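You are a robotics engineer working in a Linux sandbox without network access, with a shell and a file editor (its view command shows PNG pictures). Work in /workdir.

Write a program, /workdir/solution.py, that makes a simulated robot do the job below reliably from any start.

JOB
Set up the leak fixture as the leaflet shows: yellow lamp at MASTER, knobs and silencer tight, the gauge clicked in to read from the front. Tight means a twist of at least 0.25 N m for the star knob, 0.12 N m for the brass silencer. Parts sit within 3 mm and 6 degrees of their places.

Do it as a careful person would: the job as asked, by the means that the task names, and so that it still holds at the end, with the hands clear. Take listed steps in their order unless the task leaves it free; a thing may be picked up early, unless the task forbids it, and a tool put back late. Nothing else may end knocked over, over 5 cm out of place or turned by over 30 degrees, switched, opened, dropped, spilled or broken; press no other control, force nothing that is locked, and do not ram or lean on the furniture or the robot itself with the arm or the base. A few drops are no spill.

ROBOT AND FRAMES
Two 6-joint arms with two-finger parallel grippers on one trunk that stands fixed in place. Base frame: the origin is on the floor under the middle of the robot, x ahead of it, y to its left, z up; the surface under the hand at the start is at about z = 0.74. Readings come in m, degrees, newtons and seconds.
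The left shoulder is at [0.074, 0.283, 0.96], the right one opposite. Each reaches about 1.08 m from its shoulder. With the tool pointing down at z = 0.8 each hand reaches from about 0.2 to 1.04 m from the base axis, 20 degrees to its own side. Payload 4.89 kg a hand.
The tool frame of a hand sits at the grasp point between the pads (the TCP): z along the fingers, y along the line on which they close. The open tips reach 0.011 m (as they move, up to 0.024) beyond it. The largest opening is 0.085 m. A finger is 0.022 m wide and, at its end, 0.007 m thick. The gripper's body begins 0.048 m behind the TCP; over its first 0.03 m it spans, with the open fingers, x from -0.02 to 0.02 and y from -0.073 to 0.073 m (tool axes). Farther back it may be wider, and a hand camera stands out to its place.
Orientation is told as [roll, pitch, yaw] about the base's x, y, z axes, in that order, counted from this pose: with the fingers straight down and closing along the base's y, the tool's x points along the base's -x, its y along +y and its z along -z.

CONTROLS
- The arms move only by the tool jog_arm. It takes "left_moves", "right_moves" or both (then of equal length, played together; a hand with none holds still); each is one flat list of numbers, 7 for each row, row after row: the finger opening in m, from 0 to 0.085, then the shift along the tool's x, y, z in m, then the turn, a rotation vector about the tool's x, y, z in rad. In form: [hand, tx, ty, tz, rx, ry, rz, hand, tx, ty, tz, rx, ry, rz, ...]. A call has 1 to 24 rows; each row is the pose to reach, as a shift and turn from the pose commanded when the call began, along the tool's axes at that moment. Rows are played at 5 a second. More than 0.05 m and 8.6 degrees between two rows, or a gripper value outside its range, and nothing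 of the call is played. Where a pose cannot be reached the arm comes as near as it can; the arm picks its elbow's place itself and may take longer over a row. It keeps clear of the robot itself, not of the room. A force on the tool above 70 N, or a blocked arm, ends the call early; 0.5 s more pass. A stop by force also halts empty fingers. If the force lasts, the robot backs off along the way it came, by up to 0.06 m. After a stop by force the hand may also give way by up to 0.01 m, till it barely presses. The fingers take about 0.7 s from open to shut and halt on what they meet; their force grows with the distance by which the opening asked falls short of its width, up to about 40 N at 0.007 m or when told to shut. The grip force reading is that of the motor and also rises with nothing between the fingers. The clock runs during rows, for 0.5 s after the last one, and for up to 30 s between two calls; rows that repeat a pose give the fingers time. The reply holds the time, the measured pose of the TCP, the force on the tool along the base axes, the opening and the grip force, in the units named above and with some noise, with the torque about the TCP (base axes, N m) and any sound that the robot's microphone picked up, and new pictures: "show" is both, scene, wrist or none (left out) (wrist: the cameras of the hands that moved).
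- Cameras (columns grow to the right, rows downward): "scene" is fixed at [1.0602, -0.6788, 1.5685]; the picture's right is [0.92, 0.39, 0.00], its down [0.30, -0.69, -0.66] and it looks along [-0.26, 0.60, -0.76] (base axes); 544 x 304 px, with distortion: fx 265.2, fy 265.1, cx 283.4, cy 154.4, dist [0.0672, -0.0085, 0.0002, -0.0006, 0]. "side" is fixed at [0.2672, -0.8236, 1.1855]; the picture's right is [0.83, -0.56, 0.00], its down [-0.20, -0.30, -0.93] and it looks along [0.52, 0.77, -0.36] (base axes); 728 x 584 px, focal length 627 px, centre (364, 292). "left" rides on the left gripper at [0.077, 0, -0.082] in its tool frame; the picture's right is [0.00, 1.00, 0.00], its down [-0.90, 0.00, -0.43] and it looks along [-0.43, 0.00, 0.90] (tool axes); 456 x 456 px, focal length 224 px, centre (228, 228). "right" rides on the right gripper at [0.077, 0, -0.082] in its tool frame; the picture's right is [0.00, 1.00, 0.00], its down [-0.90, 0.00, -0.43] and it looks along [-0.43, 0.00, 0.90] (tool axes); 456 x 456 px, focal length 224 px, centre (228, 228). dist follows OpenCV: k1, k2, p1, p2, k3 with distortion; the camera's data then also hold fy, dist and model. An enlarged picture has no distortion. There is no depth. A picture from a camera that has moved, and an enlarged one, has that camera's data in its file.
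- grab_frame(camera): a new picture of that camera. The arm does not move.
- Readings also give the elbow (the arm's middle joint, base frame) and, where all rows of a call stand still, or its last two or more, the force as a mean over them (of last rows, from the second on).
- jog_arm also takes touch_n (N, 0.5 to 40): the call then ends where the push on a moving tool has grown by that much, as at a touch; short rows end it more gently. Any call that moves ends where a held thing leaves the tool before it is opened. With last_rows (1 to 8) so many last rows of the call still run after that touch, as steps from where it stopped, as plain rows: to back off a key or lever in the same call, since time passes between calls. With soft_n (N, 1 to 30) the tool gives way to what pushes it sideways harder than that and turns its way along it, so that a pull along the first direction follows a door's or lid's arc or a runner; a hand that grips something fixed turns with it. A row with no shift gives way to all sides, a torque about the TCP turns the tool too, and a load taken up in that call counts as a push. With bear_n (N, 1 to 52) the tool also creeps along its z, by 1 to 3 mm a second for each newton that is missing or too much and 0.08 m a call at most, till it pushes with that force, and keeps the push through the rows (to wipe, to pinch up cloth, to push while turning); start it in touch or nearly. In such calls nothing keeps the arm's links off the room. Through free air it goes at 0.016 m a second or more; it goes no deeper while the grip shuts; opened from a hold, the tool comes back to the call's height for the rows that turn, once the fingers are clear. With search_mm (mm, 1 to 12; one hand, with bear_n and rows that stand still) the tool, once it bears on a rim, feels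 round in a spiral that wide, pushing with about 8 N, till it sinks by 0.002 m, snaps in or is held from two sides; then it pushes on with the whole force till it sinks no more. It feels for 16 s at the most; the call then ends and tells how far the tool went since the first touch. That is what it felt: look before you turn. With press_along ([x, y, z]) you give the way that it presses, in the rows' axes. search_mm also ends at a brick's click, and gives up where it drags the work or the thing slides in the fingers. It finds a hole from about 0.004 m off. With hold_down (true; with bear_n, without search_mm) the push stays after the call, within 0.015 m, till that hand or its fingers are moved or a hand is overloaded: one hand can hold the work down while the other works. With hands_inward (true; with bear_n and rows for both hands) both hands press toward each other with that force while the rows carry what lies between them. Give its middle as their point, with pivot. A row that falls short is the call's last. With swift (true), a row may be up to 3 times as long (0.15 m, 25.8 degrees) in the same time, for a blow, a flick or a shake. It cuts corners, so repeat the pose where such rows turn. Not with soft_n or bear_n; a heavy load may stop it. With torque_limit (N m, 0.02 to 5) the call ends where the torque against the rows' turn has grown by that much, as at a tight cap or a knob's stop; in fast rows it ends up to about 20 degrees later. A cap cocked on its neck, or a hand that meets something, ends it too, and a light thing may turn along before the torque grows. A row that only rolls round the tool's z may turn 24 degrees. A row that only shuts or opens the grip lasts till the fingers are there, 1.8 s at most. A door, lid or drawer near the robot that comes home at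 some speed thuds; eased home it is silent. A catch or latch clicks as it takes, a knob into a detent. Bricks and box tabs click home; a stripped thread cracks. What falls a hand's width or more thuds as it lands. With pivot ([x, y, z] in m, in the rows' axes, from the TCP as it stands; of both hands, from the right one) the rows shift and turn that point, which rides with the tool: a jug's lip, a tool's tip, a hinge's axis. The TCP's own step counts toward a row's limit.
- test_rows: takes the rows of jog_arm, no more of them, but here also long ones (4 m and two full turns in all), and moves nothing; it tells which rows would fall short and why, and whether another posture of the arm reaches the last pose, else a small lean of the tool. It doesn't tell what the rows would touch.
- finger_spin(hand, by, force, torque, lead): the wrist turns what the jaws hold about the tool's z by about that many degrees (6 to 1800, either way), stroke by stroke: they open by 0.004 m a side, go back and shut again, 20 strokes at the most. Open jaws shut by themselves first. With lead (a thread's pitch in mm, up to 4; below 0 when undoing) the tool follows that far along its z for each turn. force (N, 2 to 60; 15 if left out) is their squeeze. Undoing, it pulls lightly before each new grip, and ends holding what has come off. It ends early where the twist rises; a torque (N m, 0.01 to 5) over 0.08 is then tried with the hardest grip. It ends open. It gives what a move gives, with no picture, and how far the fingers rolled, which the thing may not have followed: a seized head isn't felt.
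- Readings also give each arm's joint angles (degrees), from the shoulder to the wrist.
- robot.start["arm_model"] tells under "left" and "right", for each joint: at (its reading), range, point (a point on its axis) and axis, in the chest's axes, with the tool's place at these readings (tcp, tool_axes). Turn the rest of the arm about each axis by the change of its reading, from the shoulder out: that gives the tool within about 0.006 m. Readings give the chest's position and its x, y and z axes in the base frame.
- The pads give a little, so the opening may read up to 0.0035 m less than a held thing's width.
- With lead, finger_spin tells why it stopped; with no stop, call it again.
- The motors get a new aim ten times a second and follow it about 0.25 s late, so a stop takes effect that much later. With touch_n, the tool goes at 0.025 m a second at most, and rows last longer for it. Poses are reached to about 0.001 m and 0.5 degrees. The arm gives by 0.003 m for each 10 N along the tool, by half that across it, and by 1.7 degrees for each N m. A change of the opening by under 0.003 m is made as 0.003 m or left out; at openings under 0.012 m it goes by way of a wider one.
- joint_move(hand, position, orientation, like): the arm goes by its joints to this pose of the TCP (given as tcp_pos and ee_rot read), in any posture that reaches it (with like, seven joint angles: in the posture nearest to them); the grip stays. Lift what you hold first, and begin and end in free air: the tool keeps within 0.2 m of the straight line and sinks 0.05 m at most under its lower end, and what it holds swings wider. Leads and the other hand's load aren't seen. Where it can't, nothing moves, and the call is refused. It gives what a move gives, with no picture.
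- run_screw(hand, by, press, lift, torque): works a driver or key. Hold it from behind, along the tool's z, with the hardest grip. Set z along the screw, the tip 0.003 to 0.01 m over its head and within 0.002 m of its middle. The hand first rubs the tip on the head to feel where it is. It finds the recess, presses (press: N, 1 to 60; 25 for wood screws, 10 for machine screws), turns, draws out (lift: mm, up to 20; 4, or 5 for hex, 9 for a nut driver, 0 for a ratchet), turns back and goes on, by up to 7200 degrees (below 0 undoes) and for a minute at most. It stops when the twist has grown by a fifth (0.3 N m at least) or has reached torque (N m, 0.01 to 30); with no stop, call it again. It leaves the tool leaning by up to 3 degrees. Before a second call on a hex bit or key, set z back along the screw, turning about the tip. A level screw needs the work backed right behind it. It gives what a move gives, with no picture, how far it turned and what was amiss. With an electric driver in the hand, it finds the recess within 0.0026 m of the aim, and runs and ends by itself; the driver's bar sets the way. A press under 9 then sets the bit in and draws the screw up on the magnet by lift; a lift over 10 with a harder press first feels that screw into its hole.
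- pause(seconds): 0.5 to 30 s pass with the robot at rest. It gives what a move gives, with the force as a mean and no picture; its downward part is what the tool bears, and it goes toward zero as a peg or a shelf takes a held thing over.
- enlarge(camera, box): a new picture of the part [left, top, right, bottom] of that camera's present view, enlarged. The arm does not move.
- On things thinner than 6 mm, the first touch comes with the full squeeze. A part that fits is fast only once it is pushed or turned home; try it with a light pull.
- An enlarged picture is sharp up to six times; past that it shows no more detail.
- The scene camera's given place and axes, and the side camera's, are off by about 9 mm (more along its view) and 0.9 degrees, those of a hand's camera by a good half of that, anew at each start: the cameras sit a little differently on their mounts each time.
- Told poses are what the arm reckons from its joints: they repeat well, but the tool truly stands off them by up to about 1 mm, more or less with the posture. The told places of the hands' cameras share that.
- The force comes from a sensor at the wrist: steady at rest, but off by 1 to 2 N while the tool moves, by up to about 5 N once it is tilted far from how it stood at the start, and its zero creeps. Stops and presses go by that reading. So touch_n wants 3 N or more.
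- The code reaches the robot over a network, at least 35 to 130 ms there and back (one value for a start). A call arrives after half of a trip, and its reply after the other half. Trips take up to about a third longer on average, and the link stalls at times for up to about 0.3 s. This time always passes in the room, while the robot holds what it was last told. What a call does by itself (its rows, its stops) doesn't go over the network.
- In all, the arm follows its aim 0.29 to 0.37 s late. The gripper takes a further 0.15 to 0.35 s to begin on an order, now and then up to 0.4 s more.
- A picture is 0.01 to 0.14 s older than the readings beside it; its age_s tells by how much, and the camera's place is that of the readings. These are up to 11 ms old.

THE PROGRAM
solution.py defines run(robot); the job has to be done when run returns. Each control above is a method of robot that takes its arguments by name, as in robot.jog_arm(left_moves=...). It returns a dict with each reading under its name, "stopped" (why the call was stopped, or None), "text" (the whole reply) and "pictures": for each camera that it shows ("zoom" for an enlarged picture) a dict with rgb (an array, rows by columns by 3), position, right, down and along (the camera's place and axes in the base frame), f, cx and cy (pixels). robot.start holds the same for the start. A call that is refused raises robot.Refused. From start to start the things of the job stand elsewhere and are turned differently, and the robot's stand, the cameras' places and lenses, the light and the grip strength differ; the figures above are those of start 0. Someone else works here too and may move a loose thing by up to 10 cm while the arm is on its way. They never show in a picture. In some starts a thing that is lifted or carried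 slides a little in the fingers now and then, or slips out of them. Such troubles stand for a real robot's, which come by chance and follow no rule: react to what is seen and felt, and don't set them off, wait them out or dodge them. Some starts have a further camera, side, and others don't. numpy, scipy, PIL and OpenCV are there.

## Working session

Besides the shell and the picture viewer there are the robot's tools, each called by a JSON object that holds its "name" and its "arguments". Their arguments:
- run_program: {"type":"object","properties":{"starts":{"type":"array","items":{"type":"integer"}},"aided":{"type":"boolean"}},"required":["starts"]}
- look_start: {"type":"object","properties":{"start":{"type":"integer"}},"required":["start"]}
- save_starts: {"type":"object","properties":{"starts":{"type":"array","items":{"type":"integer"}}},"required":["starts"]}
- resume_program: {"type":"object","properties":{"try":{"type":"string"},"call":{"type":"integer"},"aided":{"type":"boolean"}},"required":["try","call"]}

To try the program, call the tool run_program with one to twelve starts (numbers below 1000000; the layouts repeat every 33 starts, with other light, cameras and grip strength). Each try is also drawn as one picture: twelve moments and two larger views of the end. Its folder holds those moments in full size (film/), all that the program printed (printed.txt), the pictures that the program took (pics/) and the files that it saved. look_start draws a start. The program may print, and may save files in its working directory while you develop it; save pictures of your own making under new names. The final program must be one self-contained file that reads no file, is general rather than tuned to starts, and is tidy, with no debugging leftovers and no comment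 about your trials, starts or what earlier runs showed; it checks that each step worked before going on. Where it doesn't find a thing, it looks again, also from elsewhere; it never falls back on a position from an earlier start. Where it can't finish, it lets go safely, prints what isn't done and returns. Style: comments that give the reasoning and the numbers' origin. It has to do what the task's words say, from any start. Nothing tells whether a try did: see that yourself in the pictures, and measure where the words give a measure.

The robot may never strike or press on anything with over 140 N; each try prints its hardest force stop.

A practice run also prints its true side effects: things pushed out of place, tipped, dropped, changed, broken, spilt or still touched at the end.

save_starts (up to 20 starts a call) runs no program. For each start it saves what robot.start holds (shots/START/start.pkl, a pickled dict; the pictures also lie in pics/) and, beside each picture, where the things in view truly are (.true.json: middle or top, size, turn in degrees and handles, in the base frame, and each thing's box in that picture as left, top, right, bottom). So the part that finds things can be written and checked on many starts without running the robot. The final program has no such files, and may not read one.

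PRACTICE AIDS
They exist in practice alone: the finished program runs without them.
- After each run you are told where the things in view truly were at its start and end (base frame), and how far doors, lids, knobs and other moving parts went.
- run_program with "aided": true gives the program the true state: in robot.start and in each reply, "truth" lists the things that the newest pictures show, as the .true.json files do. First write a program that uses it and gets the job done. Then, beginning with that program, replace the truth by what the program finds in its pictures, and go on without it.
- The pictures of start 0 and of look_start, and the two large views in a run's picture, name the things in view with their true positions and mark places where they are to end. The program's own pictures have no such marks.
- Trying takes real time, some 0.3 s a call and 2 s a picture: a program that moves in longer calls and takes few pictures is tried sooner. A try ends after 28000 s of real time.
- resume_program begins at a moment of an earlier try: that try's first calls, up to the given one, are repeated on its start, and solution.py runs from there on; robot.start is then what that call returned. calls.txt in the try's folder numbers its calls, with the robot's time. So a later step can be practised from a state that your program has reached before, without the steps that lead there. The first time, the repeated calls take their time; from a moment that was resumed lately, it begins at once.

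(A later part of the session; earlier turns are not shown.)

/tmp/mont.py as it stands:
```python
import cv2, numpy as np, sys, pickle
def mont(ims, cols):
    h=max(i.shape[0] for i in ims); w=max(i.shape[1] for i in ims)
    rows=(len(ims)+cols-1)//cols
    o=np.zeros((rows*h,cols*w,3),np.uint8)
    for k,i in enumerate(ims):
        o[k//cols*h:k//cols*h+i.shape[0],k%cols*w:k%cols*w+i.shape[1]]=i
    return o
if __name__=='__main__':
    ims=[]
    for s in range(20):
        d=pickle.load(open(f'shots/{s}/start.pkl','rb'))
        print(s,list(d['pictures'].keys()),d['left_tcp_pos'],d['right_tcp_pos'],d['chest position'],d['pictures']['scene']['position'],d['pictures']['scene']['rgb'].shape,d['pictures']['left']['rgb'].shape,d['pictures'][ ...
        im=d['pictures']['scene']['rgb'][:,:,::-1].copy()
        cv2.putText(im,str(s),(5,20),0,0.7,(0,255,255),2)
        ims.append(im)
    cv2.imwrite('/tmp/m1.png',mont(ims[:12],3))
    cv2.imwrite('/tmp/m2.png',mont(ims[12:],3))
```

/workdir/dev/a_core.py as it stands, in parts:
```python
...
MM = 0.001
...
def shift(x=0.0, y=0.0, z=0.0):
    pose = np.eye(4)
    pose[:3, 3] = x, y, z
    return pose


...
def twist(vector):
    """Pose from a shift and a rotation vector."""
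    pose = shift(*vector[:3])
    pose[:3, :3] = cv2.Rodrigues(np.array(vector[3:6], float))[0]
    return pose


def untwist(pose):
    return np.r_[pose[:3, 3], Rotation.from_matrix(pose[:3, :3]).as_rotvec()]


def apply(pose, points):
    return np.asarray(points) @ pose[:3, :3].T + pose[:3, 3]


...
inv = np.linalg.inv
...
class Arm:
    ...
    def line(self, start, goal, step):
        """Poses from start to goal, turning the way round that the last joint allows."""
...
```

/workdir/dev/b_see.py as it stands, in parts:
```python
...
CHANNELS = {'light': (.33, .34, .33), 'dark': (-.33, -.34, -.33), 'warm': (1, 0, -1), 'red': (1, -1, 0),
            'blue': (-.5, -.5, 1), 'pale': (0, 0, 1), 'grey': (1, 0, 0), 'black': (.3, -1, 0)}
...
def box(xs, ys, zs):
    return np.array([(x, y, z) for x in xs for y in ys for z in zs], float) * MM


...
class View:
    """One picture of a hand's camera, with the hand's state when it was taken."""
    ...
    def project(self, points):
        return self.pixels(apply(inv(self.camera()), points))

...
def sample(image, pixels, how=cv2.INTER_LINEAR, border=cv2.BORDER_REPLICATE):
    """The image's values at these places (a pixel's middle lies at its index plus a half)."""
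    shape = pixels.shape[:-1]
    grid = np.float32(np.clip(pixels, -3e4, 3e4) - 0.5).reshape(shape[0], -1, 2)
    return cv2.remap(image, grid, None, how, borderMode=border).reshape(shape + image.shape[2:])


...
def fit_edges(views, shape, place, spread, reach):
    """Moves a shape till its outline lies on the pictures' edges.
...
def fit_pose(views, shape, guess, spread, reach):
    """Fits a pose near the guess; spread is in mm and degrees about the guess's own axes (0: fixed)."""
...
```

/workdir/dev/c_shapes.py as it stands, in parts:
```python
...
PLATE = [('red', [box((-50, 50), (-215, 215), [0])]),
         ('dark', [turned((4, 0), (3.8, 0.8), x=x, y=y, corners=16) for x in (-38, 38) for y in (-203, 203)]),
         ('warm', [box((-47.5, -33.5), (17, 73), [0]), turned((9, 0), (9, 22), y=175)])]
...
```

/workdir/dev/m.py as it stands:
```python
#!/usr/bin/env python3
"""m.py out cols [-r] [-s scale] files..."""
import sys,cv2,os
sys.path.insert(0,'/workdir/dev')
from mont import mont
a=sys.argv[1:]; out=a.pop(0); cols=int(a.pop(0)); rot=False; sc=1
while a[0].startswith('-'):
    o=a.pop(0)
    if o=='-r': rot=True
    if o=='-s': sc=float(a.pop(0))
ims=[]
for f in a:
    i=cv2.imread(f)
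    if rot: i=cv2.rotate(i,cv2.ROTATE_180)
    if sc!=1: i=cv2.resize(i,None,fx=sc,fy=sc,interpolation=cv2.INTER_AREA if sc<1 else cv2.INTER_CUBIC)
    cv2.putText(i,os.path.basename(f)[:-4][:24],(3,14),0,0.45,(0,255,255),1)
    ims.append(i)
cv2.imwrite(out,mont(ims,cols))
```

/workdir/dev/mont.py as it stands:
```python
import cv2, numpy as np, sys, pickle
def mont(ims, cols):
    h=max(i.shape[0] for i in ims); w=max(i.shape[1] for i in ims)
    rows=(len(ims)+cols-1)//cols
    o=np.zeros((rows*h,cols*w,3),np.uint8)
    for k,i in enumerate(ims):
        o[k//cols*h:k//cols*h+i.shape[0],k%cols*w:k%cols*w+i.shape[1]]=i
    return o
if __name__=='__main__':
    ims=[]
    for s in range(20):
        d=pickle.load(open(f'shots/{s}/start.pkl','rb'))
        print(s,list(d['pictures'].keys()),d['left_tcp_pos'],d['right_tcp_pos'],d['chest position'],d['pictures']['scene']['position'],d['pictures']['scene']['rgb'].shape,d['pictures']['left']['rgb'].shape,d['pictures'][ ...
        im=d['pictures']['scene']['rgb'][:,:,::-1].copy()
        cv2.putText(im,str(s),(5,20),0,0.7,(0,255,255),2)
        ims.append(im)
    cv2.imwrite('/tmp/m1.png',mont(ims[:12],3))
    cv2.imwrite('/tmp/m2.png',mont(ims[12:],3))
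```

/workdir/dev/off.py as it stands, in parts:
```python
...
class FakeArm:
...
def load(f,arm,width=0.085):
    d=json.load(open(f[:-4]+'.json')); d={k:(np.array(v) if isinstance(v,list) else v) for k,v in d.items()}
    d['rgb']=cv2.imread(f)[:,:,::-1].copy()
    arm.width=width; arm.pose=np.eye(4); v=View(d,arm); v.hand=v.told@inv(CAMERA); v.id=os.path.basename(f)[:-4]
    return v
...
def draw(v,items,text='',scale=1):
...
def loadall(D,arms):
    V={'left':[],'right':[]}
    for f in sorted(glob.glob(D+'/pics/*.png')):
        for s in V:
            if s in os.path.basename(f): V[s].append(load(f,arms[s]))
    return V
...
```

View /tmp/a.png

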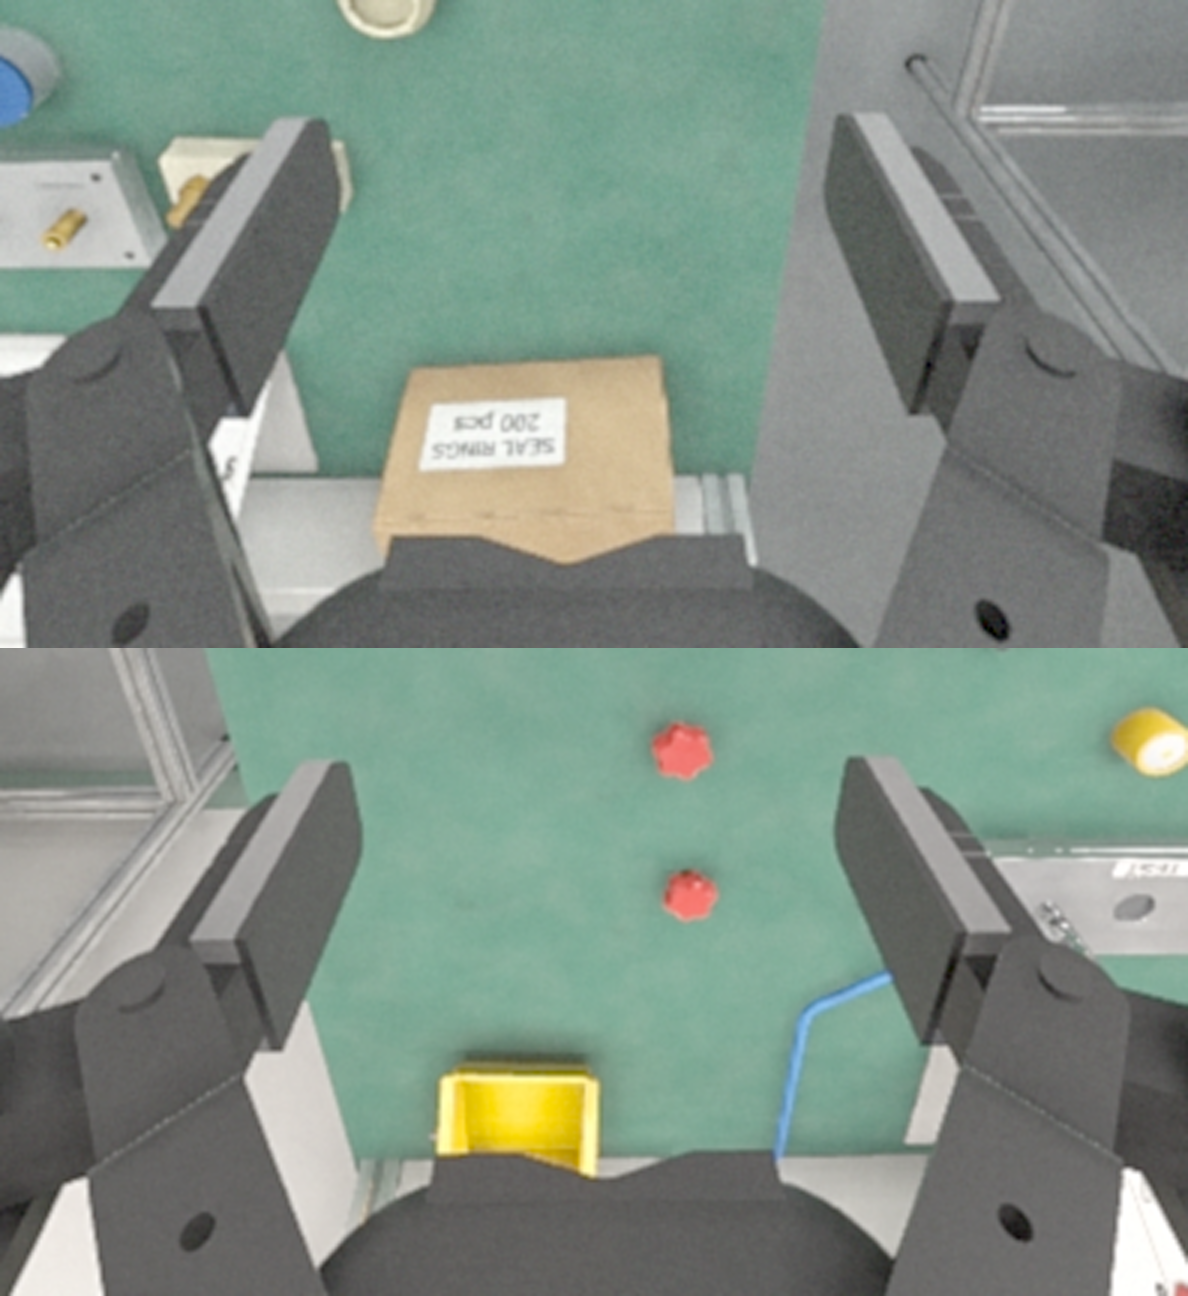

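```bash
cd /workdir/dev; cat > t13.py <<'E'
from off import *
import off
np.set_printoptions(suppress=True,linewidth=200,precision=2)
RUNS={'013_start3':(.94,0),'013_start5':(.89,0),'013_start9':(.89,-.05),'013_start15':(.89,-.1),'014_start1':(.89,-.1),'014_start3':(.94,0)}
G=float(sys.argv[1])
def layer(self, channel):
    if channel not in self.layers:
        lin=128*(self.rgb/128)**G/G
        self.layers[channel] = cv2.GaussianBlur(lin @ np.float32(CHANNELS[channel]), (0, 0), 0.7)
    return self.layers[channel]
View.layer=layer
def fingers(v,ys=(44,50.2),zs=(-26.5,11)):
    F=[('light',[box([11],(ys[0]*q,ys[1]*q),zs) for q in(-1,1)])]
    return F
R=[]
for run,(px,py) in RUNS.items():
    arms={s:FakeArm(s) for s in('left','right')}
    V=loadall('../runs/'+run,arms); g=shift(px,py,.762)
    for s,a in arms.items():
        W=V[s][:9]
        def place(x):
            a.mount=x[3:]; return g@twist([*x[:2],0,0,0,x[2]])
        x,sh=fit_edges(W,PLATE,place,[.01,.01,.02]+[.005]*3+[.01]*3,.02)
        P=place(x)
        out=[]
        for v in W[1:4]:
            v.layers['hand']=np.ones((456,456),np.uint8)
            v.rgb=128*(v.rgb/128)**(1/G); v.layers.pop('light',None)
            Q,fs=fit_pose([v],fingers(v),v.hand,(3,3,3,0,0,2),.002); out.append(np.r_[untwist(inv(v.hand)@Q)[[0,1,2,5]]*1000,fs])
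        out=np.array(out); R.append(np.r_[x[:3]*1000,np.median(out,0)])
        print(run,s,x[:3]*1000,x[3:]*1000,round(sh,2),'fingers',np.median(out,0),out.std(0)[:3])
R=np.array(R); print(R.mean(0),R.std(0))
cv2.imwrite('/tmp/a.png',draw(v,[(Q,fingers(v))],scale=4)[1000:])
E
python3 t13.py 1; python3 t13.py 2.2
```

```text
013_start3 left [-0.17  1.01  1.12] [ 6.26 -1.86  9.21  3.8   4.09  5.62] 0.66 fingers [-0.3   0.12  1.47 -0.53  0.47] [0.03 0.4  0.02]
013_start3 right [ 0.08 -0.08  0.99] [-0.67 -3.1  -1.97  3.3   1.94  9.46] 0.81 fingers [-0.16  0.    0.54  1.05  0.46] [0.6  0.01 0.47]
013_start5 left [1.12 0.21 1.89] [0.14 6.45 1.19 1.53 5.87 1.76] 0.75 fingers [-0.83 -0.22  0.59  0.06  0.46] [0.3  0.22 0.28]
013_start5 right [ 0.2  -0.52  0.42] [-1.62 -5.87  2.3  -3.43 10.39 -5.95] 0.66 fingers [-1.2   0.17  2.17  4.66  0.48] [0.14 0.41 0.81]
013_start9 left [1.09 0.83 3.08] [-3.56 -0.75 -0.64 -3.26  2.44 -6.58] 0.69 fingers [-0.89  0.21  1.47 -9.23  0.49] [0.2  0.2  0.15]
013_start9 right [-0.93  0.17 -2.29] [-6.13 -4.26 -1.96 -5.    9.66 10.42] 0.65 fingers [-1.38 -0.05  1.72  8.53  0.47] [0.02 0.02 0.05]
013_start15 left [-0.81 -1.06 -1.54] [-2.5  -1.02  7.5  -4.85  1.54  6.88] 0.63 fingers [ -0.91  -1.4    1.73 -24.64   0.47] [0.45 0.17 0.79]
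013_start15 right [0.15 0.4  0.68] [-1.44  5.73  0.72 -0.38  2.96 -1.84] 0.87 fingers [-0.49 -0.42 -0.69  4.76  0.45] [0.32 0.24 0.3 ]
014_start1 left [-2.09 -1.58 -3.43] [ 3.12 -4.33  1.45 -4.04 -7.15 12.75] 0.65 fingers [-0.89 -0.28  1.48  2.14  0.46] [0.31 0.35 0.24]
014_start1 right [-0.07 -0.2  -1.25] [-4.36 -0.87 -2.46  0.9  -2.59  6.7 ] 0.78 fingers [-0.8  -0.25  1.46  2.37  0.48] [0.34 0.39 0.29]
014_start3 left [-0.25  0.99 -0.69] [ 6.24 -1.71  9.28  3.79  3.68  6.82] 0.67 fingers [-0.45 -0.32  1.46  0.84  0.47] [0.47 0.21 0.35]
014_start3 right [ 0.15 -0.08  0.31] [-0.8  -3.3  -1.71  2.87  2.04 10.25] 0.8 fingers [-0.14 -0.14  0.86  2.1   0.45] [0.6  0.01 0.48]
[-0.13  0.01 -0.06 -0.7  -0.22  1.19 -0.66  0.47] [0.83 0.76 1.77 0.38 0.41 0.73 8.27 0.01]
013_start3 left [-0.25  1.46  1.06] [ 6.29 -1.09  7.34  4.5   5.79  5.93] 0.83 fingers [-0.19 -0.16 -0.46  1.18  0.47] [0.25 0.35 0.19]
013_start3 right [0.28 0.1  0.14] [-0.64 -2.22 -3.32  4.66  1.03  9.94] 0.85 fingers [-0.28 -0.09 -0.97  1.11  0.47] [0.32 0.2  0.25]
013_start5 left [1.24 0.33 1.14] [-0.26  7.76 -1.59  2.55  7.85  3.25] 0.55 fingers [  -0.33   -2.75    2.02 -105.88    0.61] [0.1  0.2  0.74]
013_start5 right [ 0.35 -0.28 -0.27] [-0.81 -5.36 -0.   -4.01  6.31 -6.92] 0.58 fingers [-0.73  0.53 -0.12  0.52  0.48] [0.02 0.01 0.03]
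013_start9 left [0.73 1.   1.78] [-4.28 -0.31 -2.77 -3.48  5.65 -4.5 ] 0.81 fingers [-0.34 -0.18 -0.7  -4.19  0.48] [0.23 0.22 0.17]
013_start9 right [-1.31  0.4   1.46] [-5.25 -3.77 -4.84 -5.31  6.26  6.03] 0.68 fingers [-0.61  0.56 -1.07 -0.28  0.48] [0.23 0.14 0.21]
013_start15 left [-0.7  -0.74 -3.04] [-2.45 -0.27  4.93 -5.48  2.99  7.7 ] 0.44 fingers [-1.06 -0.42  0.06  5.71  0.51] [0.26 0.21 0.2 ]
013_start15 right [-0.06  0.47  1.72] [-1.27  5.96 -0.53 -0.77  2.18 -2.87] 0.82 fingers [   0.19   -2.8     2.86 -115.63    0.6 ] [0.04 0.08 0.16]
014_start1 left [-1.6  -1.35 -1.19] [ 2.99 -2.71 -1.28 -1.19 -4.83 10.94] 0.54 fingers [ -0.2    1.89   1.99 116.05   0.62] [0.02 0.03 0.02]
014_start1 right [0.23 0.02 0.69] [-3.54  0.9  -6.26  2.   -5.86  3.9 ] 0.42 fingers [-0.61  0.02  0.39  5.73  0.37] [0.3  1.02 0.73]
014_start3 left [-0.32  1.36 -0.18] [ 6.18 -0.95  7.54  4.65  5.77  6.74] 0.81 fingers [-0.38 -0.16 -0.35  2.37  0.47] [0.47 0.21 0.35]
014_start3 right [ 0.27 -0.01 -0.08] [-0.63 -2.6  -3.15  3.89  0.51 10.07] 0.84 fingers [-0.07 -0.14 -0.68  0.71  0.46] [0.6  0.01 0.48]
[-0.09  0.23  0.27 -0.38 -0.31  0.25 -7.72  0.5 ] [ 0.77  0.78  1.33  0.32  1.25  1.26 55.85  0.07]
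```

```bash
cd /workdir/dev; cat > t14.py <<'E'
from off import *
np.set_printoptions(suppress=True,linewidth=200,precision=2)
MOUNT0={'right':np.array([0.06,-3.1,4.65,-3.56,8.94,-0.45])*MM,'left':np.array([-4.12,-8.04,7.02,-1.17,0.31,-3.15])*MM}
ims=[]
for s in MOUNT0:
    v=load(f'../start0/pics/000_{s}.png' if 0 else f'../shots/0/pics/000_{s}.png',FakeArm(s,MOUNT0[s]))
    for q in (-1,1):
        y,z=np.meshgrid(np.arange(38,56,.05),np.arange(16,-32,-.05))
        P=np.stack([11+0*y,q*y,z],-1)*MM
        im=sample(v.rgb,v.project(apply(v.hand,P)),cv2.INTER_CUBIC)
        g=im.mean(2)
        p=g[400:700].mean(0); d=np.gradient(p); print(s,q,'y edges',38+.05*d.argmax(),38+.05*d.argmin(),end=' ')
        p=g[:,140:180].mean(1); d=np.gradient(p); print('z end',16-.05*(700+d[700:].argmin()),'tip',16-.05*np.abs(d[:250]).argmax())
        im=np.uint8(255*(im.clip(0,255)/255)**.6)[:,:,::-1].copy()
        for k in range(0,360,20): cv2.line(im,(k,0),(k,10+10*(k%100==40)),(0,0,255))
        for k in range(0,960,20): cv2.line(im,(0,k),(10+10*(k%100==20),k),(0,0,255))
        ims.append(im)
cv2.imwrite('/tmp/a.png',mont(ims,4))
E
python3 t14.py
```

```text
right -1 y edges 44.15 49.2 z end -26.35 tip 8.0
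right 1 y edges 44.0 49.05 z end -26.450000000000003 tip 10.0
left -1 y edges 53.15 49.35 z end -27.1 tip 7.299999999999999
left 1 y edges 43.5 48.7 z end -27.150000000000006 tip 7.65
```

View /tmp/a.png

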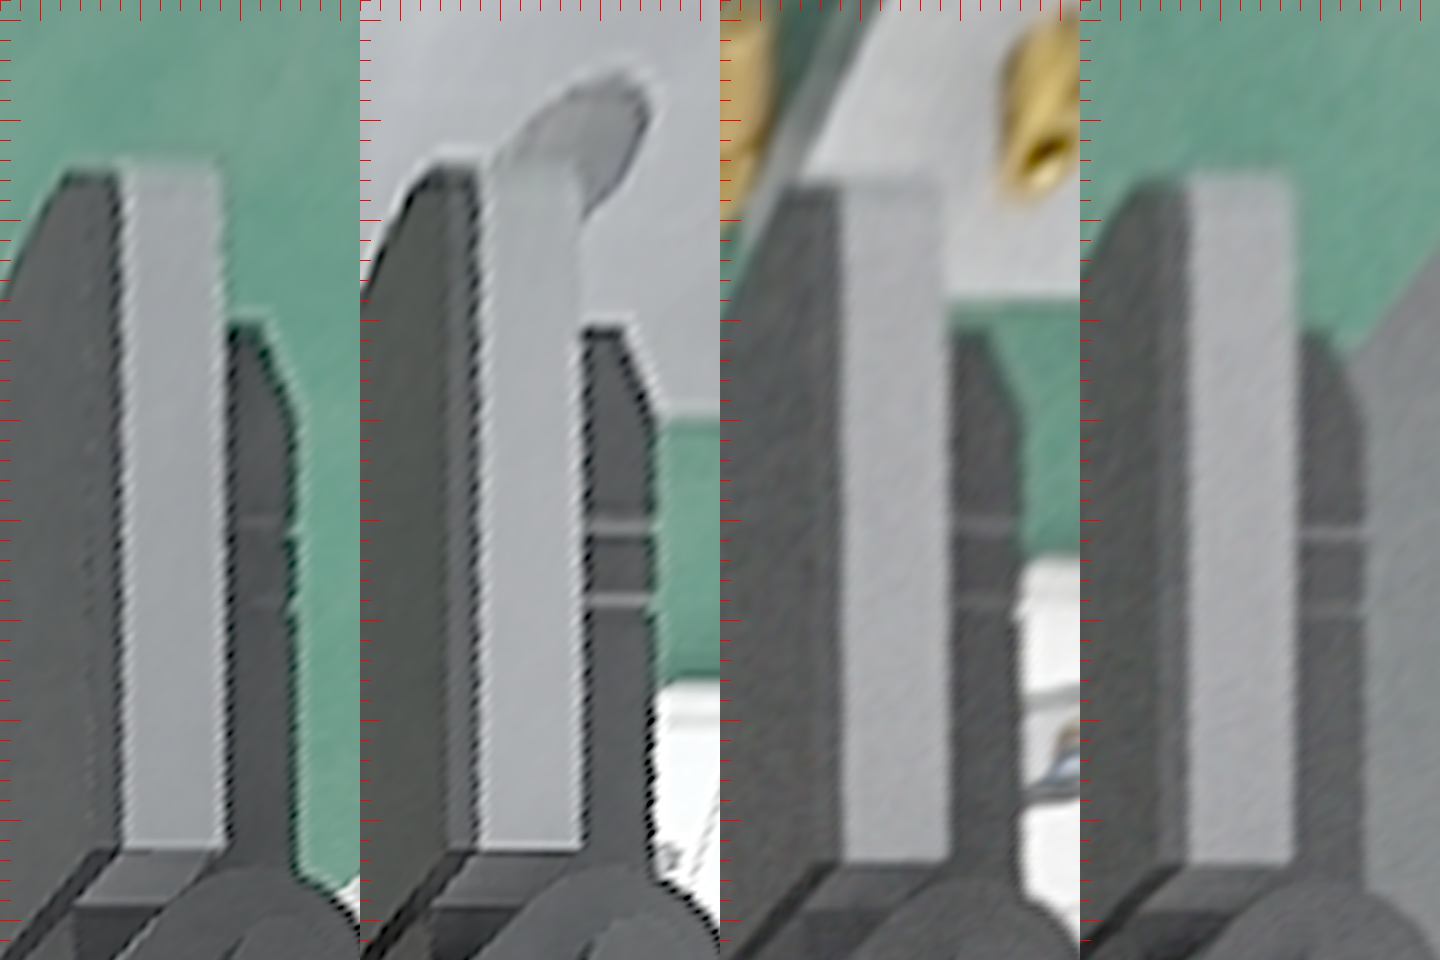

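```bash
cd /workdir/dev; sed -i 's/ys=(44,50.2),zs=(-26.5,11)/ys=(44,49.1),zs=(-26.7,1)/; s/(3,3,3,0,0,2),.002/(3,3,3,0,0,.3),.002/' t13.py; python3 t13.py 1; python3 t13.py 1.6;  python3 t13.py 2.2
```

```text
013_start3 left [-0.17  1.01  1.12] [ 6.26 -1.86  9.21  3.8   4.09  5.62] 0.66 fingers [ 0.44 -0.22  1.14 -0.15  0.93] [0.01 0.   0.  ]
013_start3 right [ 0.08 -0.08  0.99] [-0.67 -3.1  -1.97  3.3   1.94  9.46] 0.81 fingers [-0.01 -0.    0.64  1.15  0.92] [0.   0.01 0.01]
013_start5 left [1.12 0.21 1.89] [0.14 6.45 1.19 1.53 5.87 1.76] 0.75 fingers [-0.74 -0.21  0.69  0.2   0.91] [0.01 0.   0.02]
013_start5 right [ 0.2  -0.52  0.42] [-1.62 -5.87  2.3  -3.43 10.39 -5.95] 0.66 fingers [-0.36 -0.23  1.8   4.71  0.92] [0.01 0.01 0.02]
013_start9 left [1.09 0.83 3.08] [-3.56 -0.75 -0.64 -3.26  2.44 -6.58] 0.69 fingers [-0.04  0.55  0.97 -8.65  0.92] [0.01 0.02 0.03]
013_start9 right [-0.93  0.17 -2.29] [-6.13 -4.26 -1.96 -5.    9.66 10.42] 0.65 fingers [-0.51 -0.49  1.26  7.95  0.92] [0.01 0.01 0.03]
013_start15 left [-0.81 -1.06 -1.54] [-2.5  -1.02  7.5  -4.85  1.54  6.88] 0.63 fingers [-0.16 -0.66  1.95  3.12  0.91] [0.   0.02 0.01]
013_start15 right [0.15 0.4  0.68] [-1.44  5.73  0.72 -0.38  2.96 -1.84] 0.87 fingers [-0.46 -0.44 -0.53  4.59  0.92] [0.01 0.02 0.02]
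014_start1 left [-2.09 -1.58 -3.43] [ 3.12 -4.33  1.45 -4.04 -7.15 12.75] 0.65 fingers [-0.08 -0.29  1.08  2.17  0.91] [0.01 0.02 0.01]
014_start1 right [-0.07 -0.2  -1.25] [-4.36 -0.87 -2.46  0.9  -2.59  6.7 ] 0.78 fingers [ 0.01 -0.27  0.96  2.    0.93] [0.   0.01 0.01]
014_start3 left [-0.25  0.99 -0.69] [ 6.24 -1.71  9.28  3.79  3.68  6.82] 0.67 fingers [ 0.29 -0.32  1.14  1.22  0.93] [0.01 0.   0.  ]
014_start3 right [ 0.15 -0.08  0.31] [-0.8  -3.3  -1.71  2.87  2.04 10.25] 0.8 fingers [ 0.01 -0.14  0.94  2.15  0.92] [0.   0.   0.02]
[-0.13  0.01 -0.06 -0.13 -0.23  1.    1.7   0.92] [0.83 0.76 1.77 0.32 0.29 0.59 3.79 0.01]
013_start3 left [-0.23  1.52  1.04] [ 6.24 -1.34  7.79  4.3   5.7   5.92] 0.87 fingers [ 0.6  -0.07 -0.31  1.44  0.93] [0. 0. 0.]
013_start3 right [0.19 0.02 0.28] [-0.75 -2.58 -2.91  4.42  1.5   9.68] 0.88 fingers [-0.01 -0.13 -0.36  1.13  0.92] [0.   0.   0.01]
013_start5 left [1.06 0.56 1.29] [ 0.05  6.9  -0.02  2.46  6.81  2.03] 0.75 fingers [-0.56 -0.2  -0.56  1.03  0.91] [0.01 0.   0.02]
013_start5 right [ 0.02 -0.48 -0.07] [-0.96 -5.7   0.52 -3.4   7.06 -6.74] 0.74 fingers [0.24 0.08 0.14 1.1  0.92] [0.01 0.01 0.02]
013_start9 left [0.75 1.13 1.26] [-3.99 -0.77 -2.14 -4.41  4.76 -4.06] 0.9 fingers [ 0.56  0.33 -0.45 -3.87  0.92] [0.01 0.02 0.03]
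013_start9 right [-1.42  0.01  1.17] [-5.74 -4.26 -3.88 -5.55  7.23  6.51] 0.76 fingers [ 0.25 -0.26 -0.45  0.88  0.91] [0.01 0.01 0.03]
013_start15 left [-0.85 -0.61 -2.24] [-2.48 -0.63  5.84 -4.54  2.93  6.98] 0.66 fingers [ 0.22 -0.48  0.28  4.2   0.91] [0.   0.02 0.01]
013_start15 right [-0.01  0.44  0.94] [-1.32  5.78  0.02 -0.31  2.39 -2.26] 0.87 fingers [-0.2  -0.38 -1.17  3.77  0.92] [0.01 0.02 0.02]
014_start1 left [-1.98 -1.42 -1.88] [ 3.25 -3.63 -0.18 -2.03 -5.77 10.99] 0.71 fingers [ 0.11  0.06 -0.56  0.66  0.91] [0.01 0.02 0.  ]
014_start1 right [ 0.1   0.24 -0.32] [-3.96 -0.31 -3.81  1.66 -3.64  5.7 ] 0.56 fingers [ 0.14  0.03 -0.43  0.09  0.93] [0.   0.01 0.01]
014_start3 left [-0.35  1.42 -0.24] [ 6.4  -1.32  8.02  4.26  4.71  6.61] 0.86 fingers [ 0.49 -0.04 -0.13  1.66  0.93] [0.01 0.   0.  ]
014_start3 right [ 0.29 -0.01 -0.21] [-0.77 -2.89 -2.6   3.55  1.14 10.19] 0.88 fingers [ 0.08 -0.22  0.    1.47  0.92] [0.01 0.   0.02]
[-0.2   0.23  0.09  0.16 -0.11 -0.33  1.13  0.92] [0.83 0.82 1.13 0.31 0.21 0.37 1.9  0.01]
013_start3 left [-0.25  1.46  1.06] [ 6.29 -1.09  7.34  4.5   5.79  5.93] 0.83 fingers [ 0.58 -0.01 -0.82  1.52  0.93] [0.01 0.   0.  ]
013_start3 right [0.28 0.1  0.14] [-0.64 -2.22 -3.32  4.66  1.03  9.94] 0.85 fingers [-0.14 -0.09 -0.87  1.22  0.92] [0.   0.   0.01]
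013_start5 left [1.24 0.33 1.14] [-0.26  7.76 -1.59  2.55  7.85  3.25] 0.55 fingers [-0.66 -0.44  4.06  2.63  0.85] [0.01 0.02 0.1 ]
013_start5 right [ 0.35 -0.28 -0.27] [-0.81 -5.36 -0.   -4.01  6.31 -6.92] 0.58 fingers [ 0.12  0.15 -0.51  0.29  0.92] [0.01 0.01 0.02]
013_start9 left [0.73 1.   1.78] [-4.28 -0.31 -2.77 -3.48  5.65 -4.5 ] 0.81 fingers [ 0.48  0.16 -1.17 -3.89  0.92] [0.   0.02 0.02]
013_start9 right [-1.31  0.4   1.46] [-5.25 -3.77 -4.84 -5.31  6.26  6.03] 0.68 fingers [ 0.24  0.15 -1.51 -0.45  0.91] [0.   0.02 0.03]
013_start15 left [-0.7  -0.74 -3.04] [-2.45 -0.27  4.93 -5.48  2.99  7.7 ] 0.44 fingers [ 0.23 -0.47 -0.75  5.23  0.91] [0.   0.02 0.01]
013_start15 right [-0.06  0.47  1.72] [-1.27  5.96 -0.53 -0.77  2.18 -2.87] 0.82 fingers [-0.16 -0.33 -1.78  2.94  0.92] [0.01 0.02 0.02]
014_start1 left [-1.6  -1.35 -1.19] [ 2.99 -2.71 -1.28 -1.19 -4.83 10.94] 0.54 fingers [-0.2  -0.09 -0.02  1.08  0.8 ] [0.01 0.01 0.11]
014_start1 right [0.23 0.02 0.69] [-3.54  0.9  -6.26  2.   -5.86  3.9 ] 0.42 fingers [ 0.12  0.31 -0.36 -0.79  0.82] [0.01 0.01 0.31]
014_start3 left [-0.32  1.36 -0.18] [ 6.18 -0.95  7.54  4.65  5.77  6.74] 0.81 fingers [ 0.37 -0.15 -0.69  2.59  0.93] [0. 0. 0.]
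014_start3 right [ 0.27 -0.01 -0.08] [-0.63 -2.6  -3.15  3.89  0.51 10.07] 0.84 fingers [ 0.07 -0.15 -0.6   0.9   0.92] [0.01 0.   0.02]
[-0.09  0.23  0.27  0.09 -0.08 -0.42  1.11  0.9 ] [0.77 0.78 1.33 0.33 0.24 1.43 2.17 0.04]
```

```bash
cd /workdir/dev; ls ../runs/014_start3/pics/*zoom*.png | wc -l; ./m.py /tmp/b.png 8 -s 0.5 $(ls ../runs/014_start3/pics/*zoom*.png | head -56); python3 -c "
import cv2; print(cv2.imread('/tmp/b.png').shape)"; head -c 600 $(ls ../runs/014_start3/pics/*zoom*.json | head -1)
```

```text
58
(1596, 1824, 3)
{"position": [0.5591, 0.207, 0.9518], "right": [0.1033, 0.9947, -0.001], "down": [0.8995, -0.093, 0.427], "along": [0.4247, -0.0449, -0.9043], "f": 955.9, "cx": 264.2, "cy": 289.8, "age_s": 0.107}
```

View /tmp/b.png

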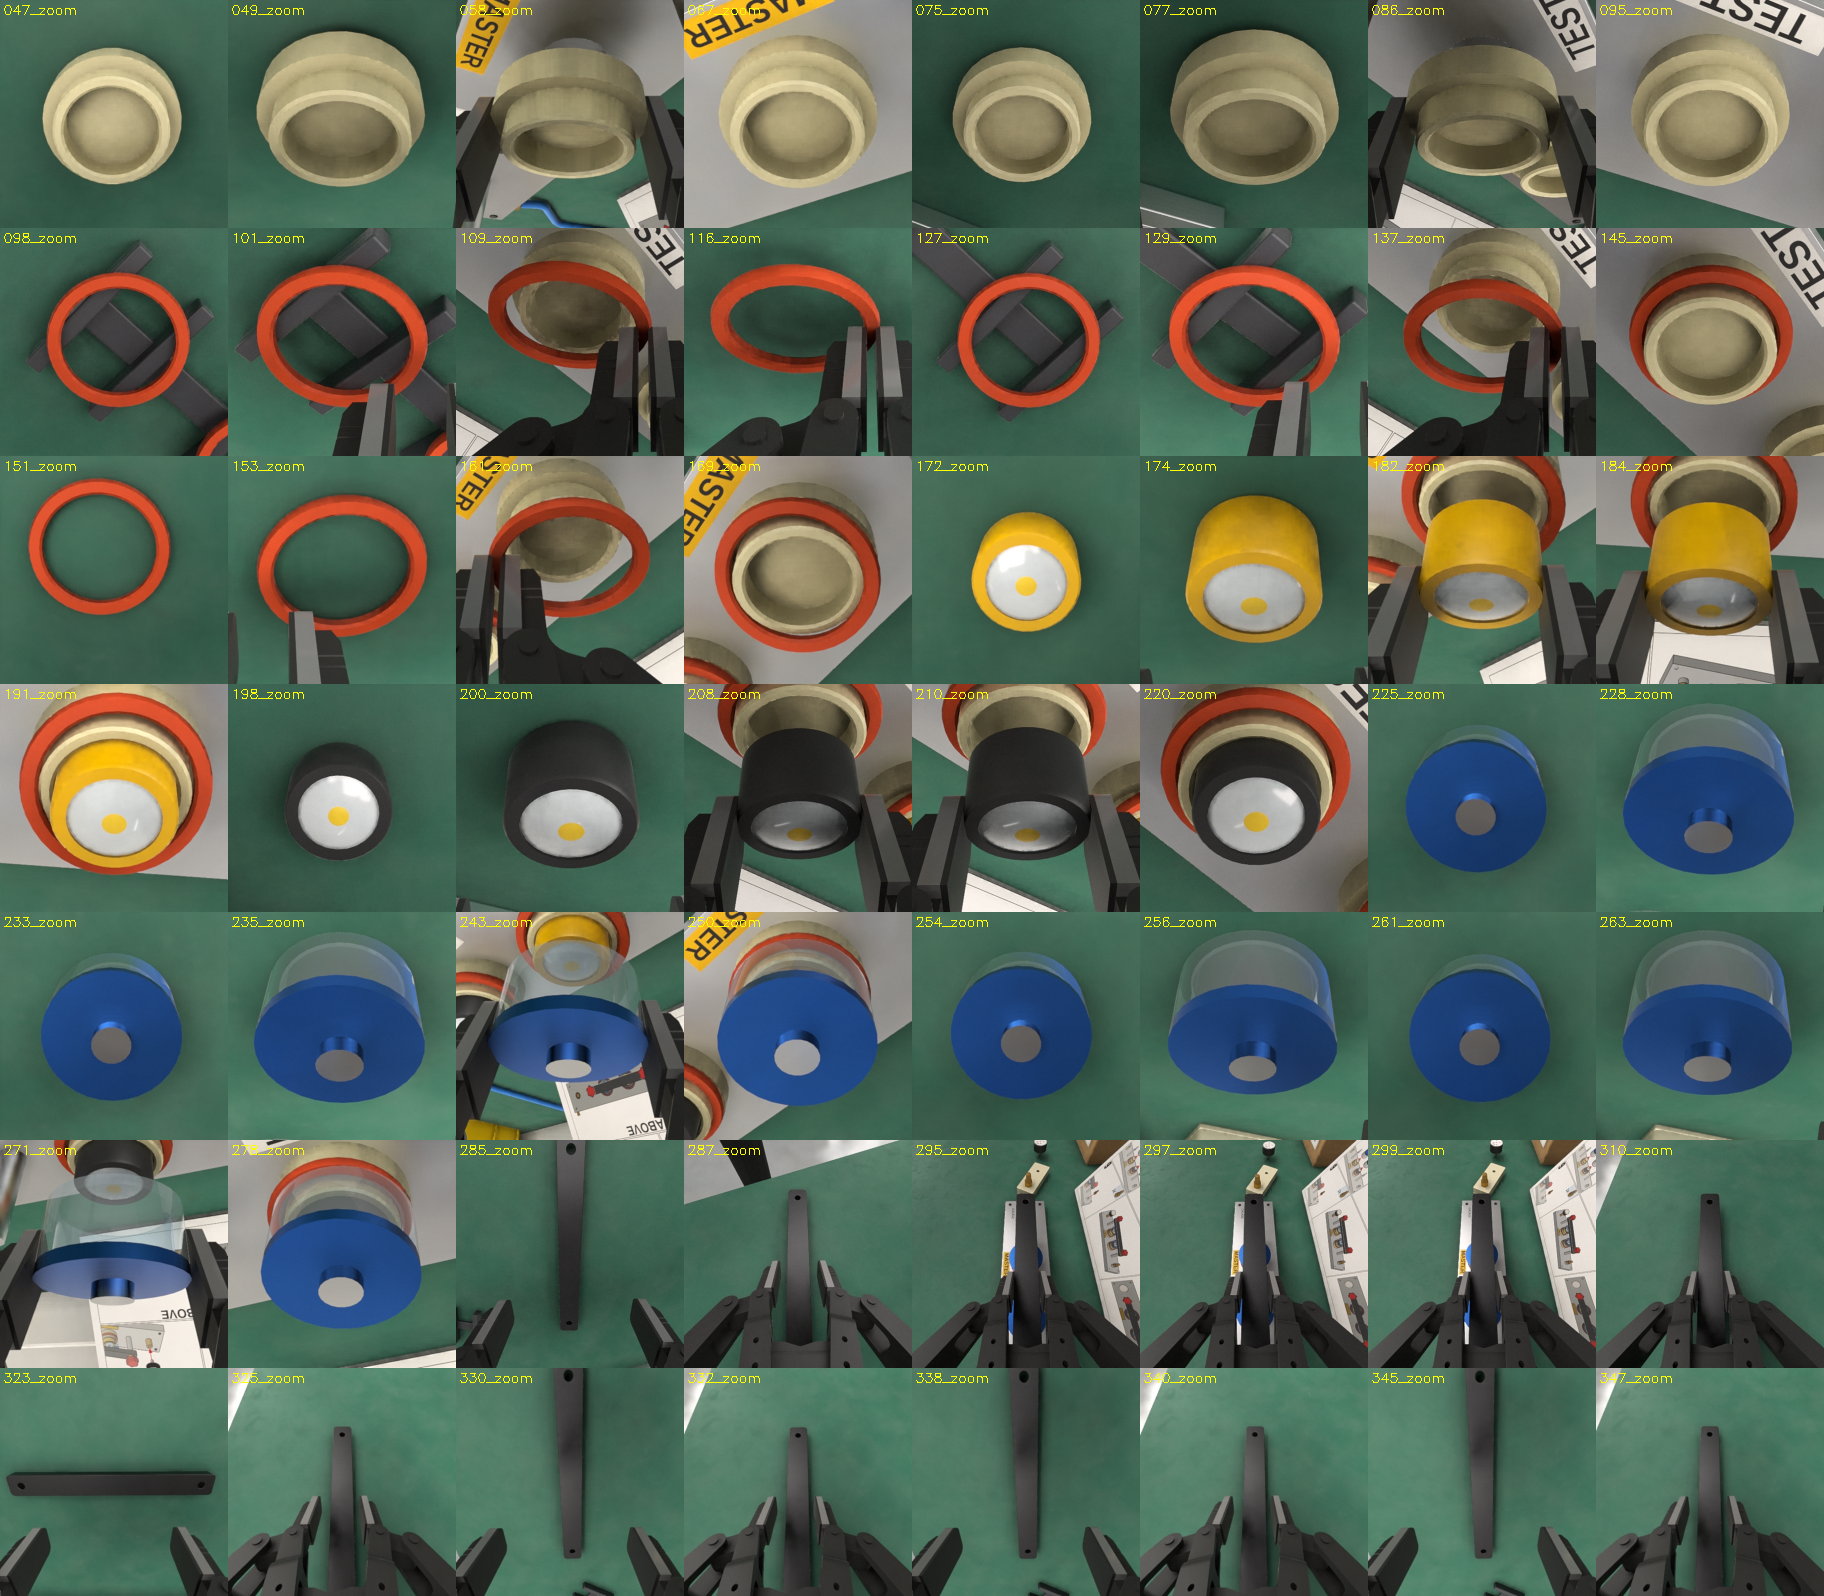

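```bash
cd /workdir; cat dev/x1.py dev/x2.py dev/x3.py; for r in 006 007 008 009 010; do echo == $r; grep -n -i -A9 "located ring" runs/${r}_start0/printed.txt | cut -c1-170 | head -40; done
```

```text
def run(robot):
    L,R=arms(robot)
    for c,y0,sy,y1,tilt in (((.809,.134,.74),0,45,40,20),((.688,.089,.74),0,-45,-55,25)):
        H=pick(L,'nest',shift(*c),y0,hold(58,8,15,tilt),58); inhand(L,'nest',H)
        goal=PL@shift(0,sy*MM,-.006)@turn('z',y1)
        place(L,'nest',H,goal); release(L)
    park(L)
    H=hold(56,-3,2.5,0); R.grip=.07
    g=shift(.654,-.356,.752)@turn('z',22)
    R.move(raised(g@H,.11)); P=locate(R,'ring',g); R.move(raised(P@H,.02)); R.touch(P@H)
    for w in (57,54,51,48):
        R.set_grip(w*MM); st(R); inhand(R,'ring',H)
    R.move(raised(R.pose,.01),rest=3); st(R); inhand(R,'ring',H)
    R.set_grip(.055); st(R); inhand(R,'ring',H)
    R.touch(raised(R.pose,-.01)); release(R,.02)
    H=pick(R,'ring',shift(.620,-.272,.752),22,hold(5,0.7,2.5,0,y=27.2),5,squeeze=5,pre=12)
    inhand(R,'ring',H)
    goal=PL@shift(0,-45*MM,.014)@turn('z',-90)
    place(R,'ring',H,goal,clear=.025); inhand(R,'ring',H); release(R,.008); locate(R,'ring',goal)
def run(robot):
    L,R=arms(robot)
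    H=pick(R,'ring',shift(.654,-.356,.752),22,hold(5,0.7,2.5,0,y=-27.2),5,squeeze=5,pre=12)
    inhand(R,'ring',H)
    goal=PL@shift(0,45*MM,.014)@turn('z',-63)
    place(R,'ring',H,goal,clear=.025); release(R,.008); locate(R,'ring',goal)
    for n,c,y0,sy,y1,tilt in (('yellow lamp',(.791,-.125,.74),90,45,27,12),('black lamp',(.779,-.019,.74),90,-45,27,0)):
        H=pick(R,n,shift(*c),y0 if tilt==0 else 0,hold(37,11.5,17,tilt),37); inhand(R,n,H)
        goal=PL@shift(0,sy*MM,.0135)@turn('z',y1)
        place(R,n,H,goal); release(R); tr(R,'master marker lamp'); 
    park(R)
    for c,y0,sy,y1,tilt in (((.682,.253,.74),0,45,40,20),((.940,.416,.74),0,-45,-55,25)):
        H=pick(L,'bell',shift(*c),y0,hold(58,8,18,tilt),58); inhand(L,'bell',H)
        goal=PL@shift(0,sy*MM,.019)@turn('z',y1)
        place(L,'bell',H,goal,clear=.03,over=.008); release(L); locate(L,'bell',goal,spread=(3,3,3,0,0,0))
    park(L)
    H=pick(R,'bar',shift(.609,-.088,.74),23,hold(28,2,7,0),28,squeeze=9,spread=(5,5,0,0,0,3),rad=.14); inhand(R,'bar',H,.14)
    R.read(robot.pause(seconds=1)); st(R,'weigh')
    goal=PL@shift(0,0,.055)@turn('z',90)
    place(R,'bar',H,goal,clear=.028,over=.005); R.picture(); release(R); R.picture()
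    robot.grab_frame(camera='side')
def run(robot):
    L,R=arms(robot)
    H=pick(R,'knob',shift(.927,-.342,.74),-75+30+60,hold(33,8,17,0),33,spread=(5,5,0,0,0,10)); inhand(R,'knob',H)
    goal=PL@shift(0,-112*MM,.067)@turn('z',0)
    R.move(raised(R.pose,.08),raised(goal@H,.06),rest=2)
    R.close_up(goal[:3,3],.03)
    place(R,'knob',H,goal,clear=.015,over=.0); inhand(R,'knob',H)
    for k in range(3):
        r=robot.finger_spin(hand='right',by=720,force=15,torque=0.4,lead=1.25); R.read(r); R.grip=R.width
        print(r['text'][:1500]); st(R,'spun'); print([k for k in r])
        R.close_up(goal[:3,3]+[0,0,.015],.04); tr(R,'star knob')
        print([t for t in R.robot.grab_frame(camera='side').get('truth') if t['name']=='star knob'])
    R.move(raised(R.pose,.06))
== 006
== 007
21:located ring [ 620.38 -272.28  752.  ] 22.0 0.37
22-at grasp t=70.6 p=[ 620.7 -272.   768.7] yaw=21.9 w=74.3 gf=0.0 F=[ 0.  -0.2  0.3] M=[0.03 0.   0.01] stop= {}
23-closed t=72.1 p=[ 620.7 -272.   768.7] yaw=21.9 w=57.5 gf=0.7 F=[ 0.02 -0.25  0.42] M=[0.03 0.02 0.01] stop= {}
24-lifted t=73.8 p=[ 620.8 -271.8  818.3] yaw=21.9 w=57.3 gf=0.0 F=[-0.27 -0.11  0.17] M=[ 0.02  0.   -0.01] stop= {}
25-inhand ring [-6.01  0.33  0.69] [2.7 7.6 0. ] 0.04
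26- t=76.7 p=[ 620.9 -272.5  776.3] yaw=21.9 w=54.5 gf=3.8 F=[-0.08 -1.    5.21] M=[0.17 0.05 0.02] stop= {}
27-inhand ring [ 0.34  0.79 -7.97] [-1.8 -0.3  0. ] 0.48
28- t=78.6 p=[ 620.7 -272.4  777.5] yaw=21.9 w=48.9 gf=0.5 F=[-0.76 -1.49  7.7 ] M=[ 0.   -0.02  0.  ] stop=stopped in row 2 (right hand): the held thing left the tool; t
29-inhand ring [ 0.23  3.85 -7.37] [-2.1 -0.4 -0. ] 0.45
30- t=80.3 p=[ 620.6 -272.4  777.7] yaw=21.9 w=45.6 gf=0.1 F=[-0.41 -0.43  0.98] M=[ 0.04 -0.05 -0.01] stop= {}
== 008
21:located ring [ 654.12 -355.71  752.  ] 22.0 0.38
22- t=66.7 p=[ 653.7 -355.8  768.3] yaw=22.0 w=57.5 gf=0.7 F=[-0.09 -0.18  0.55] M=[ 0.08 -0.02  0.  ] stop= {}
23-inhand ring [ 3.95 -0.7  -4.13] [ 0.7 -4.  -0. ] 0.48
24- t=68.4 p=[ 653.6 -355.8  768.3] yaw=22.0 w=53.6 gf=0.6 F=[-0.09 -0.24  0.66] M=[0. 0. 0.] stop= {}
25-inhand ring [ 7.42 -0.87 -8.47] [-0.3 -2.7  0. ] 0.31
26- t=70.1 p=[ 654.6 -355.3  768.1] yaw=22.0 w=50.8 gf=0.6 F=[-0.11 -0.29  0.74] M=[0.06 0.06 0.  ] stop= {}
27-inhand ring [ 10.03  -1.34 -12.48] [ 1.  -5.7 -0. ] 0.27
28- t=71.4 p=[ 654.6 -355.3  768.2] yaw=22.0 w=48.0 gf=0.8 F=[-0.06 -0.16  0.71] M=[0.08 0.   0.  ] stop= {}
29-inhand ring [  8.83   0.48 -11.44] [-1.9 -5.2  0. ] 0.23
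30- t=73.1 p=[ 654.4 -355.6  778.2] yaw=22.1 w=47.6 gf=0.3 F=[-0.11 -0.59  0.1 ] M=[0.1  0.01 0.  ] stop= {}
--
35:located ring [ 620.5  -272.51  752.  ] 22.0 0.38
36-at grasp t=89.2 p=[ 610.3 -247.1  776.7] yaw=22.0 w=16.8 gf=0.1 F=[-0.2  0.3  0.8] M=[-0.04 -0.03  0.02] stop= {}
37-closed t=90.9 p=[ 610.3 -247.1  776.6] yaw=22.0 w=7.6 gf=39.3 F=[-0.34  0.05  0.9 ] M=[ 0.02 -0.05  0.02] stop= {}
38-lifted t=92.7 p=[ 610.3 -246.6  826.9] yaw=22.0 w=7.6 gf=40.1 F=[-0.35 -0.28  0.  ] M=[ 0.01 -0.01 -0.02] stop= {}
39-inhand ring [ 0.93  0.92 -0.31] [-1.8  1.1 -0. ] 0.47
40-hover t=100.8 p=[915.3 -95.9 826.1] yaw=-90.4 w=7.6 gf=39.7 F=[-0.07 -0.43  0.13] M=[ 0.08  0.01 -0.01] stop= {}
41-inhand ring [0.96 1.41 0.18] [-2.   2.1  0. ] 0.45
42-down t=103.3 p=[915.8 -95.3 809.3] yaw=-89.8 w=7.6 gf=39.6 F=[-0.1  0.   1.2] M=[ 0.07 -0.04  0.  ] stop=stopped in row 9 (right hand): the force on the tool changed b
43-   part z above goal 8.55
44-inhand ring [0.88 1.44 0.54] [-2.   1.9  0. ] 0.48
--
46:located ring [890.36 -95.08 776.  ] -90.0 0.3
== 009
== 010
1:located ring [ 654.92 -356.14  752.  ] 22.0 0.39
2-at grasp t=118.7 p=[ 664.9 -381.2  776. ] yaw=22.0 w=15.5 gf=0.0 F=[-0.4  0.   1.3] M=[ 0.01 -0.01  0.  ] stop= {}
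3-closed t=120.2 p=[ 664.9 -381.2  776.3] yaw=22.0 w=7.6 gf=39.6 F=[-0.18 -0.19  1.23] M=[0.01 0.07 0.01] stop= {}
4-lifted t=122.0 p=[ 665.3 -381.4  825.9] yaw=22.0 w=7.6 gf=39.6 F=[0.04 0.01 0.34] M=[-0.02  0.06 -0.01] stop= {}
5-inhand ring [ 0.12 -1.58  0.77] [4.2 2.2 0. ] 0.44
6-hover t=129.5 p=[866.6 -17.2 825.1] yaw=-63.1 w=7.6 gf=39.4 F=[-0.22 -0.11  0.43] M=[0.02 0.   0.  ] stop= {}
7-inhand ring [ 0.65 -0.89  0.4 ] [4.4 1.7 0. ] 0.49
8-down t=132.0 p=[866.  -16.8 809.1] yaw=-62.6 w=7.6 gf=40.4 F=[ 0.  -0.4  1.8] M=[ 0.05 -0.04  0.01] stop=stopped in row 8 (right hand): the force on the tool changed by
9-   part z above goal 9.15
10-open t=133.7 p=[866.  -16.8 809.1] yaw=-62.6 w=15.3 gf=0.1 F=[ 0.19 -0.29  0.9 ] M=[0.   0.02 0.01] stop= {}
11:located ring [890.56  -5.14 776.  ] -63.0 0.32
12-located yellow lamp [ 790.68 -125.43  740.  ] -0.0 0.8
13-at grasp t=146.2 p=[ 786.5 -125.6  776.4] yaw=-0.2 w=51.2 gf=0.1 F=[ 0.  -0.2  0.1] M=[0.06 0.01 0.01] stop= {}
14-closed t=148.4 p=[ 786.4 -125.6  776.5] yaw=-0.2 w=37.2 gf=30.9 F=[ 0.   -0.04  0.08] M=[0.   0.01 0.  ] stop= {}
15-lifted t=150.1 p=[ 786.1 -125.5  825.9] yaw=-0.2 w=37.2 gf=31.1 F=[ 0.05 -0.35 -0.98] M=[ 0.07  0.05 -0.01] stop= {}
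16-inhand yellow lamp [ 1.63 -0.58 -2.04] [0.  1.4 0. ] 0.58
17-hover t=156.0 p=[886.9  -6.5 831.6] yaw=26.5 w=37.2 gf=30.9 F=[ 0.33 -0.18 -0.59] M=[0.02 0.06 0.02] stop= {}
18-inhand yellow lamp [ 0.09 -0.75  0.25] [ 0.  -0.4 -0. ] 0.71
19-down t=158.6 p=[886.8  -7.5 810.4] yaw=26.5 w=37.2 gf=31.3 F=[ 0.3 -0.3  3.4] M=[0.06 0.04 0.01] stop= {}
20-   part z above goal -1.48
```

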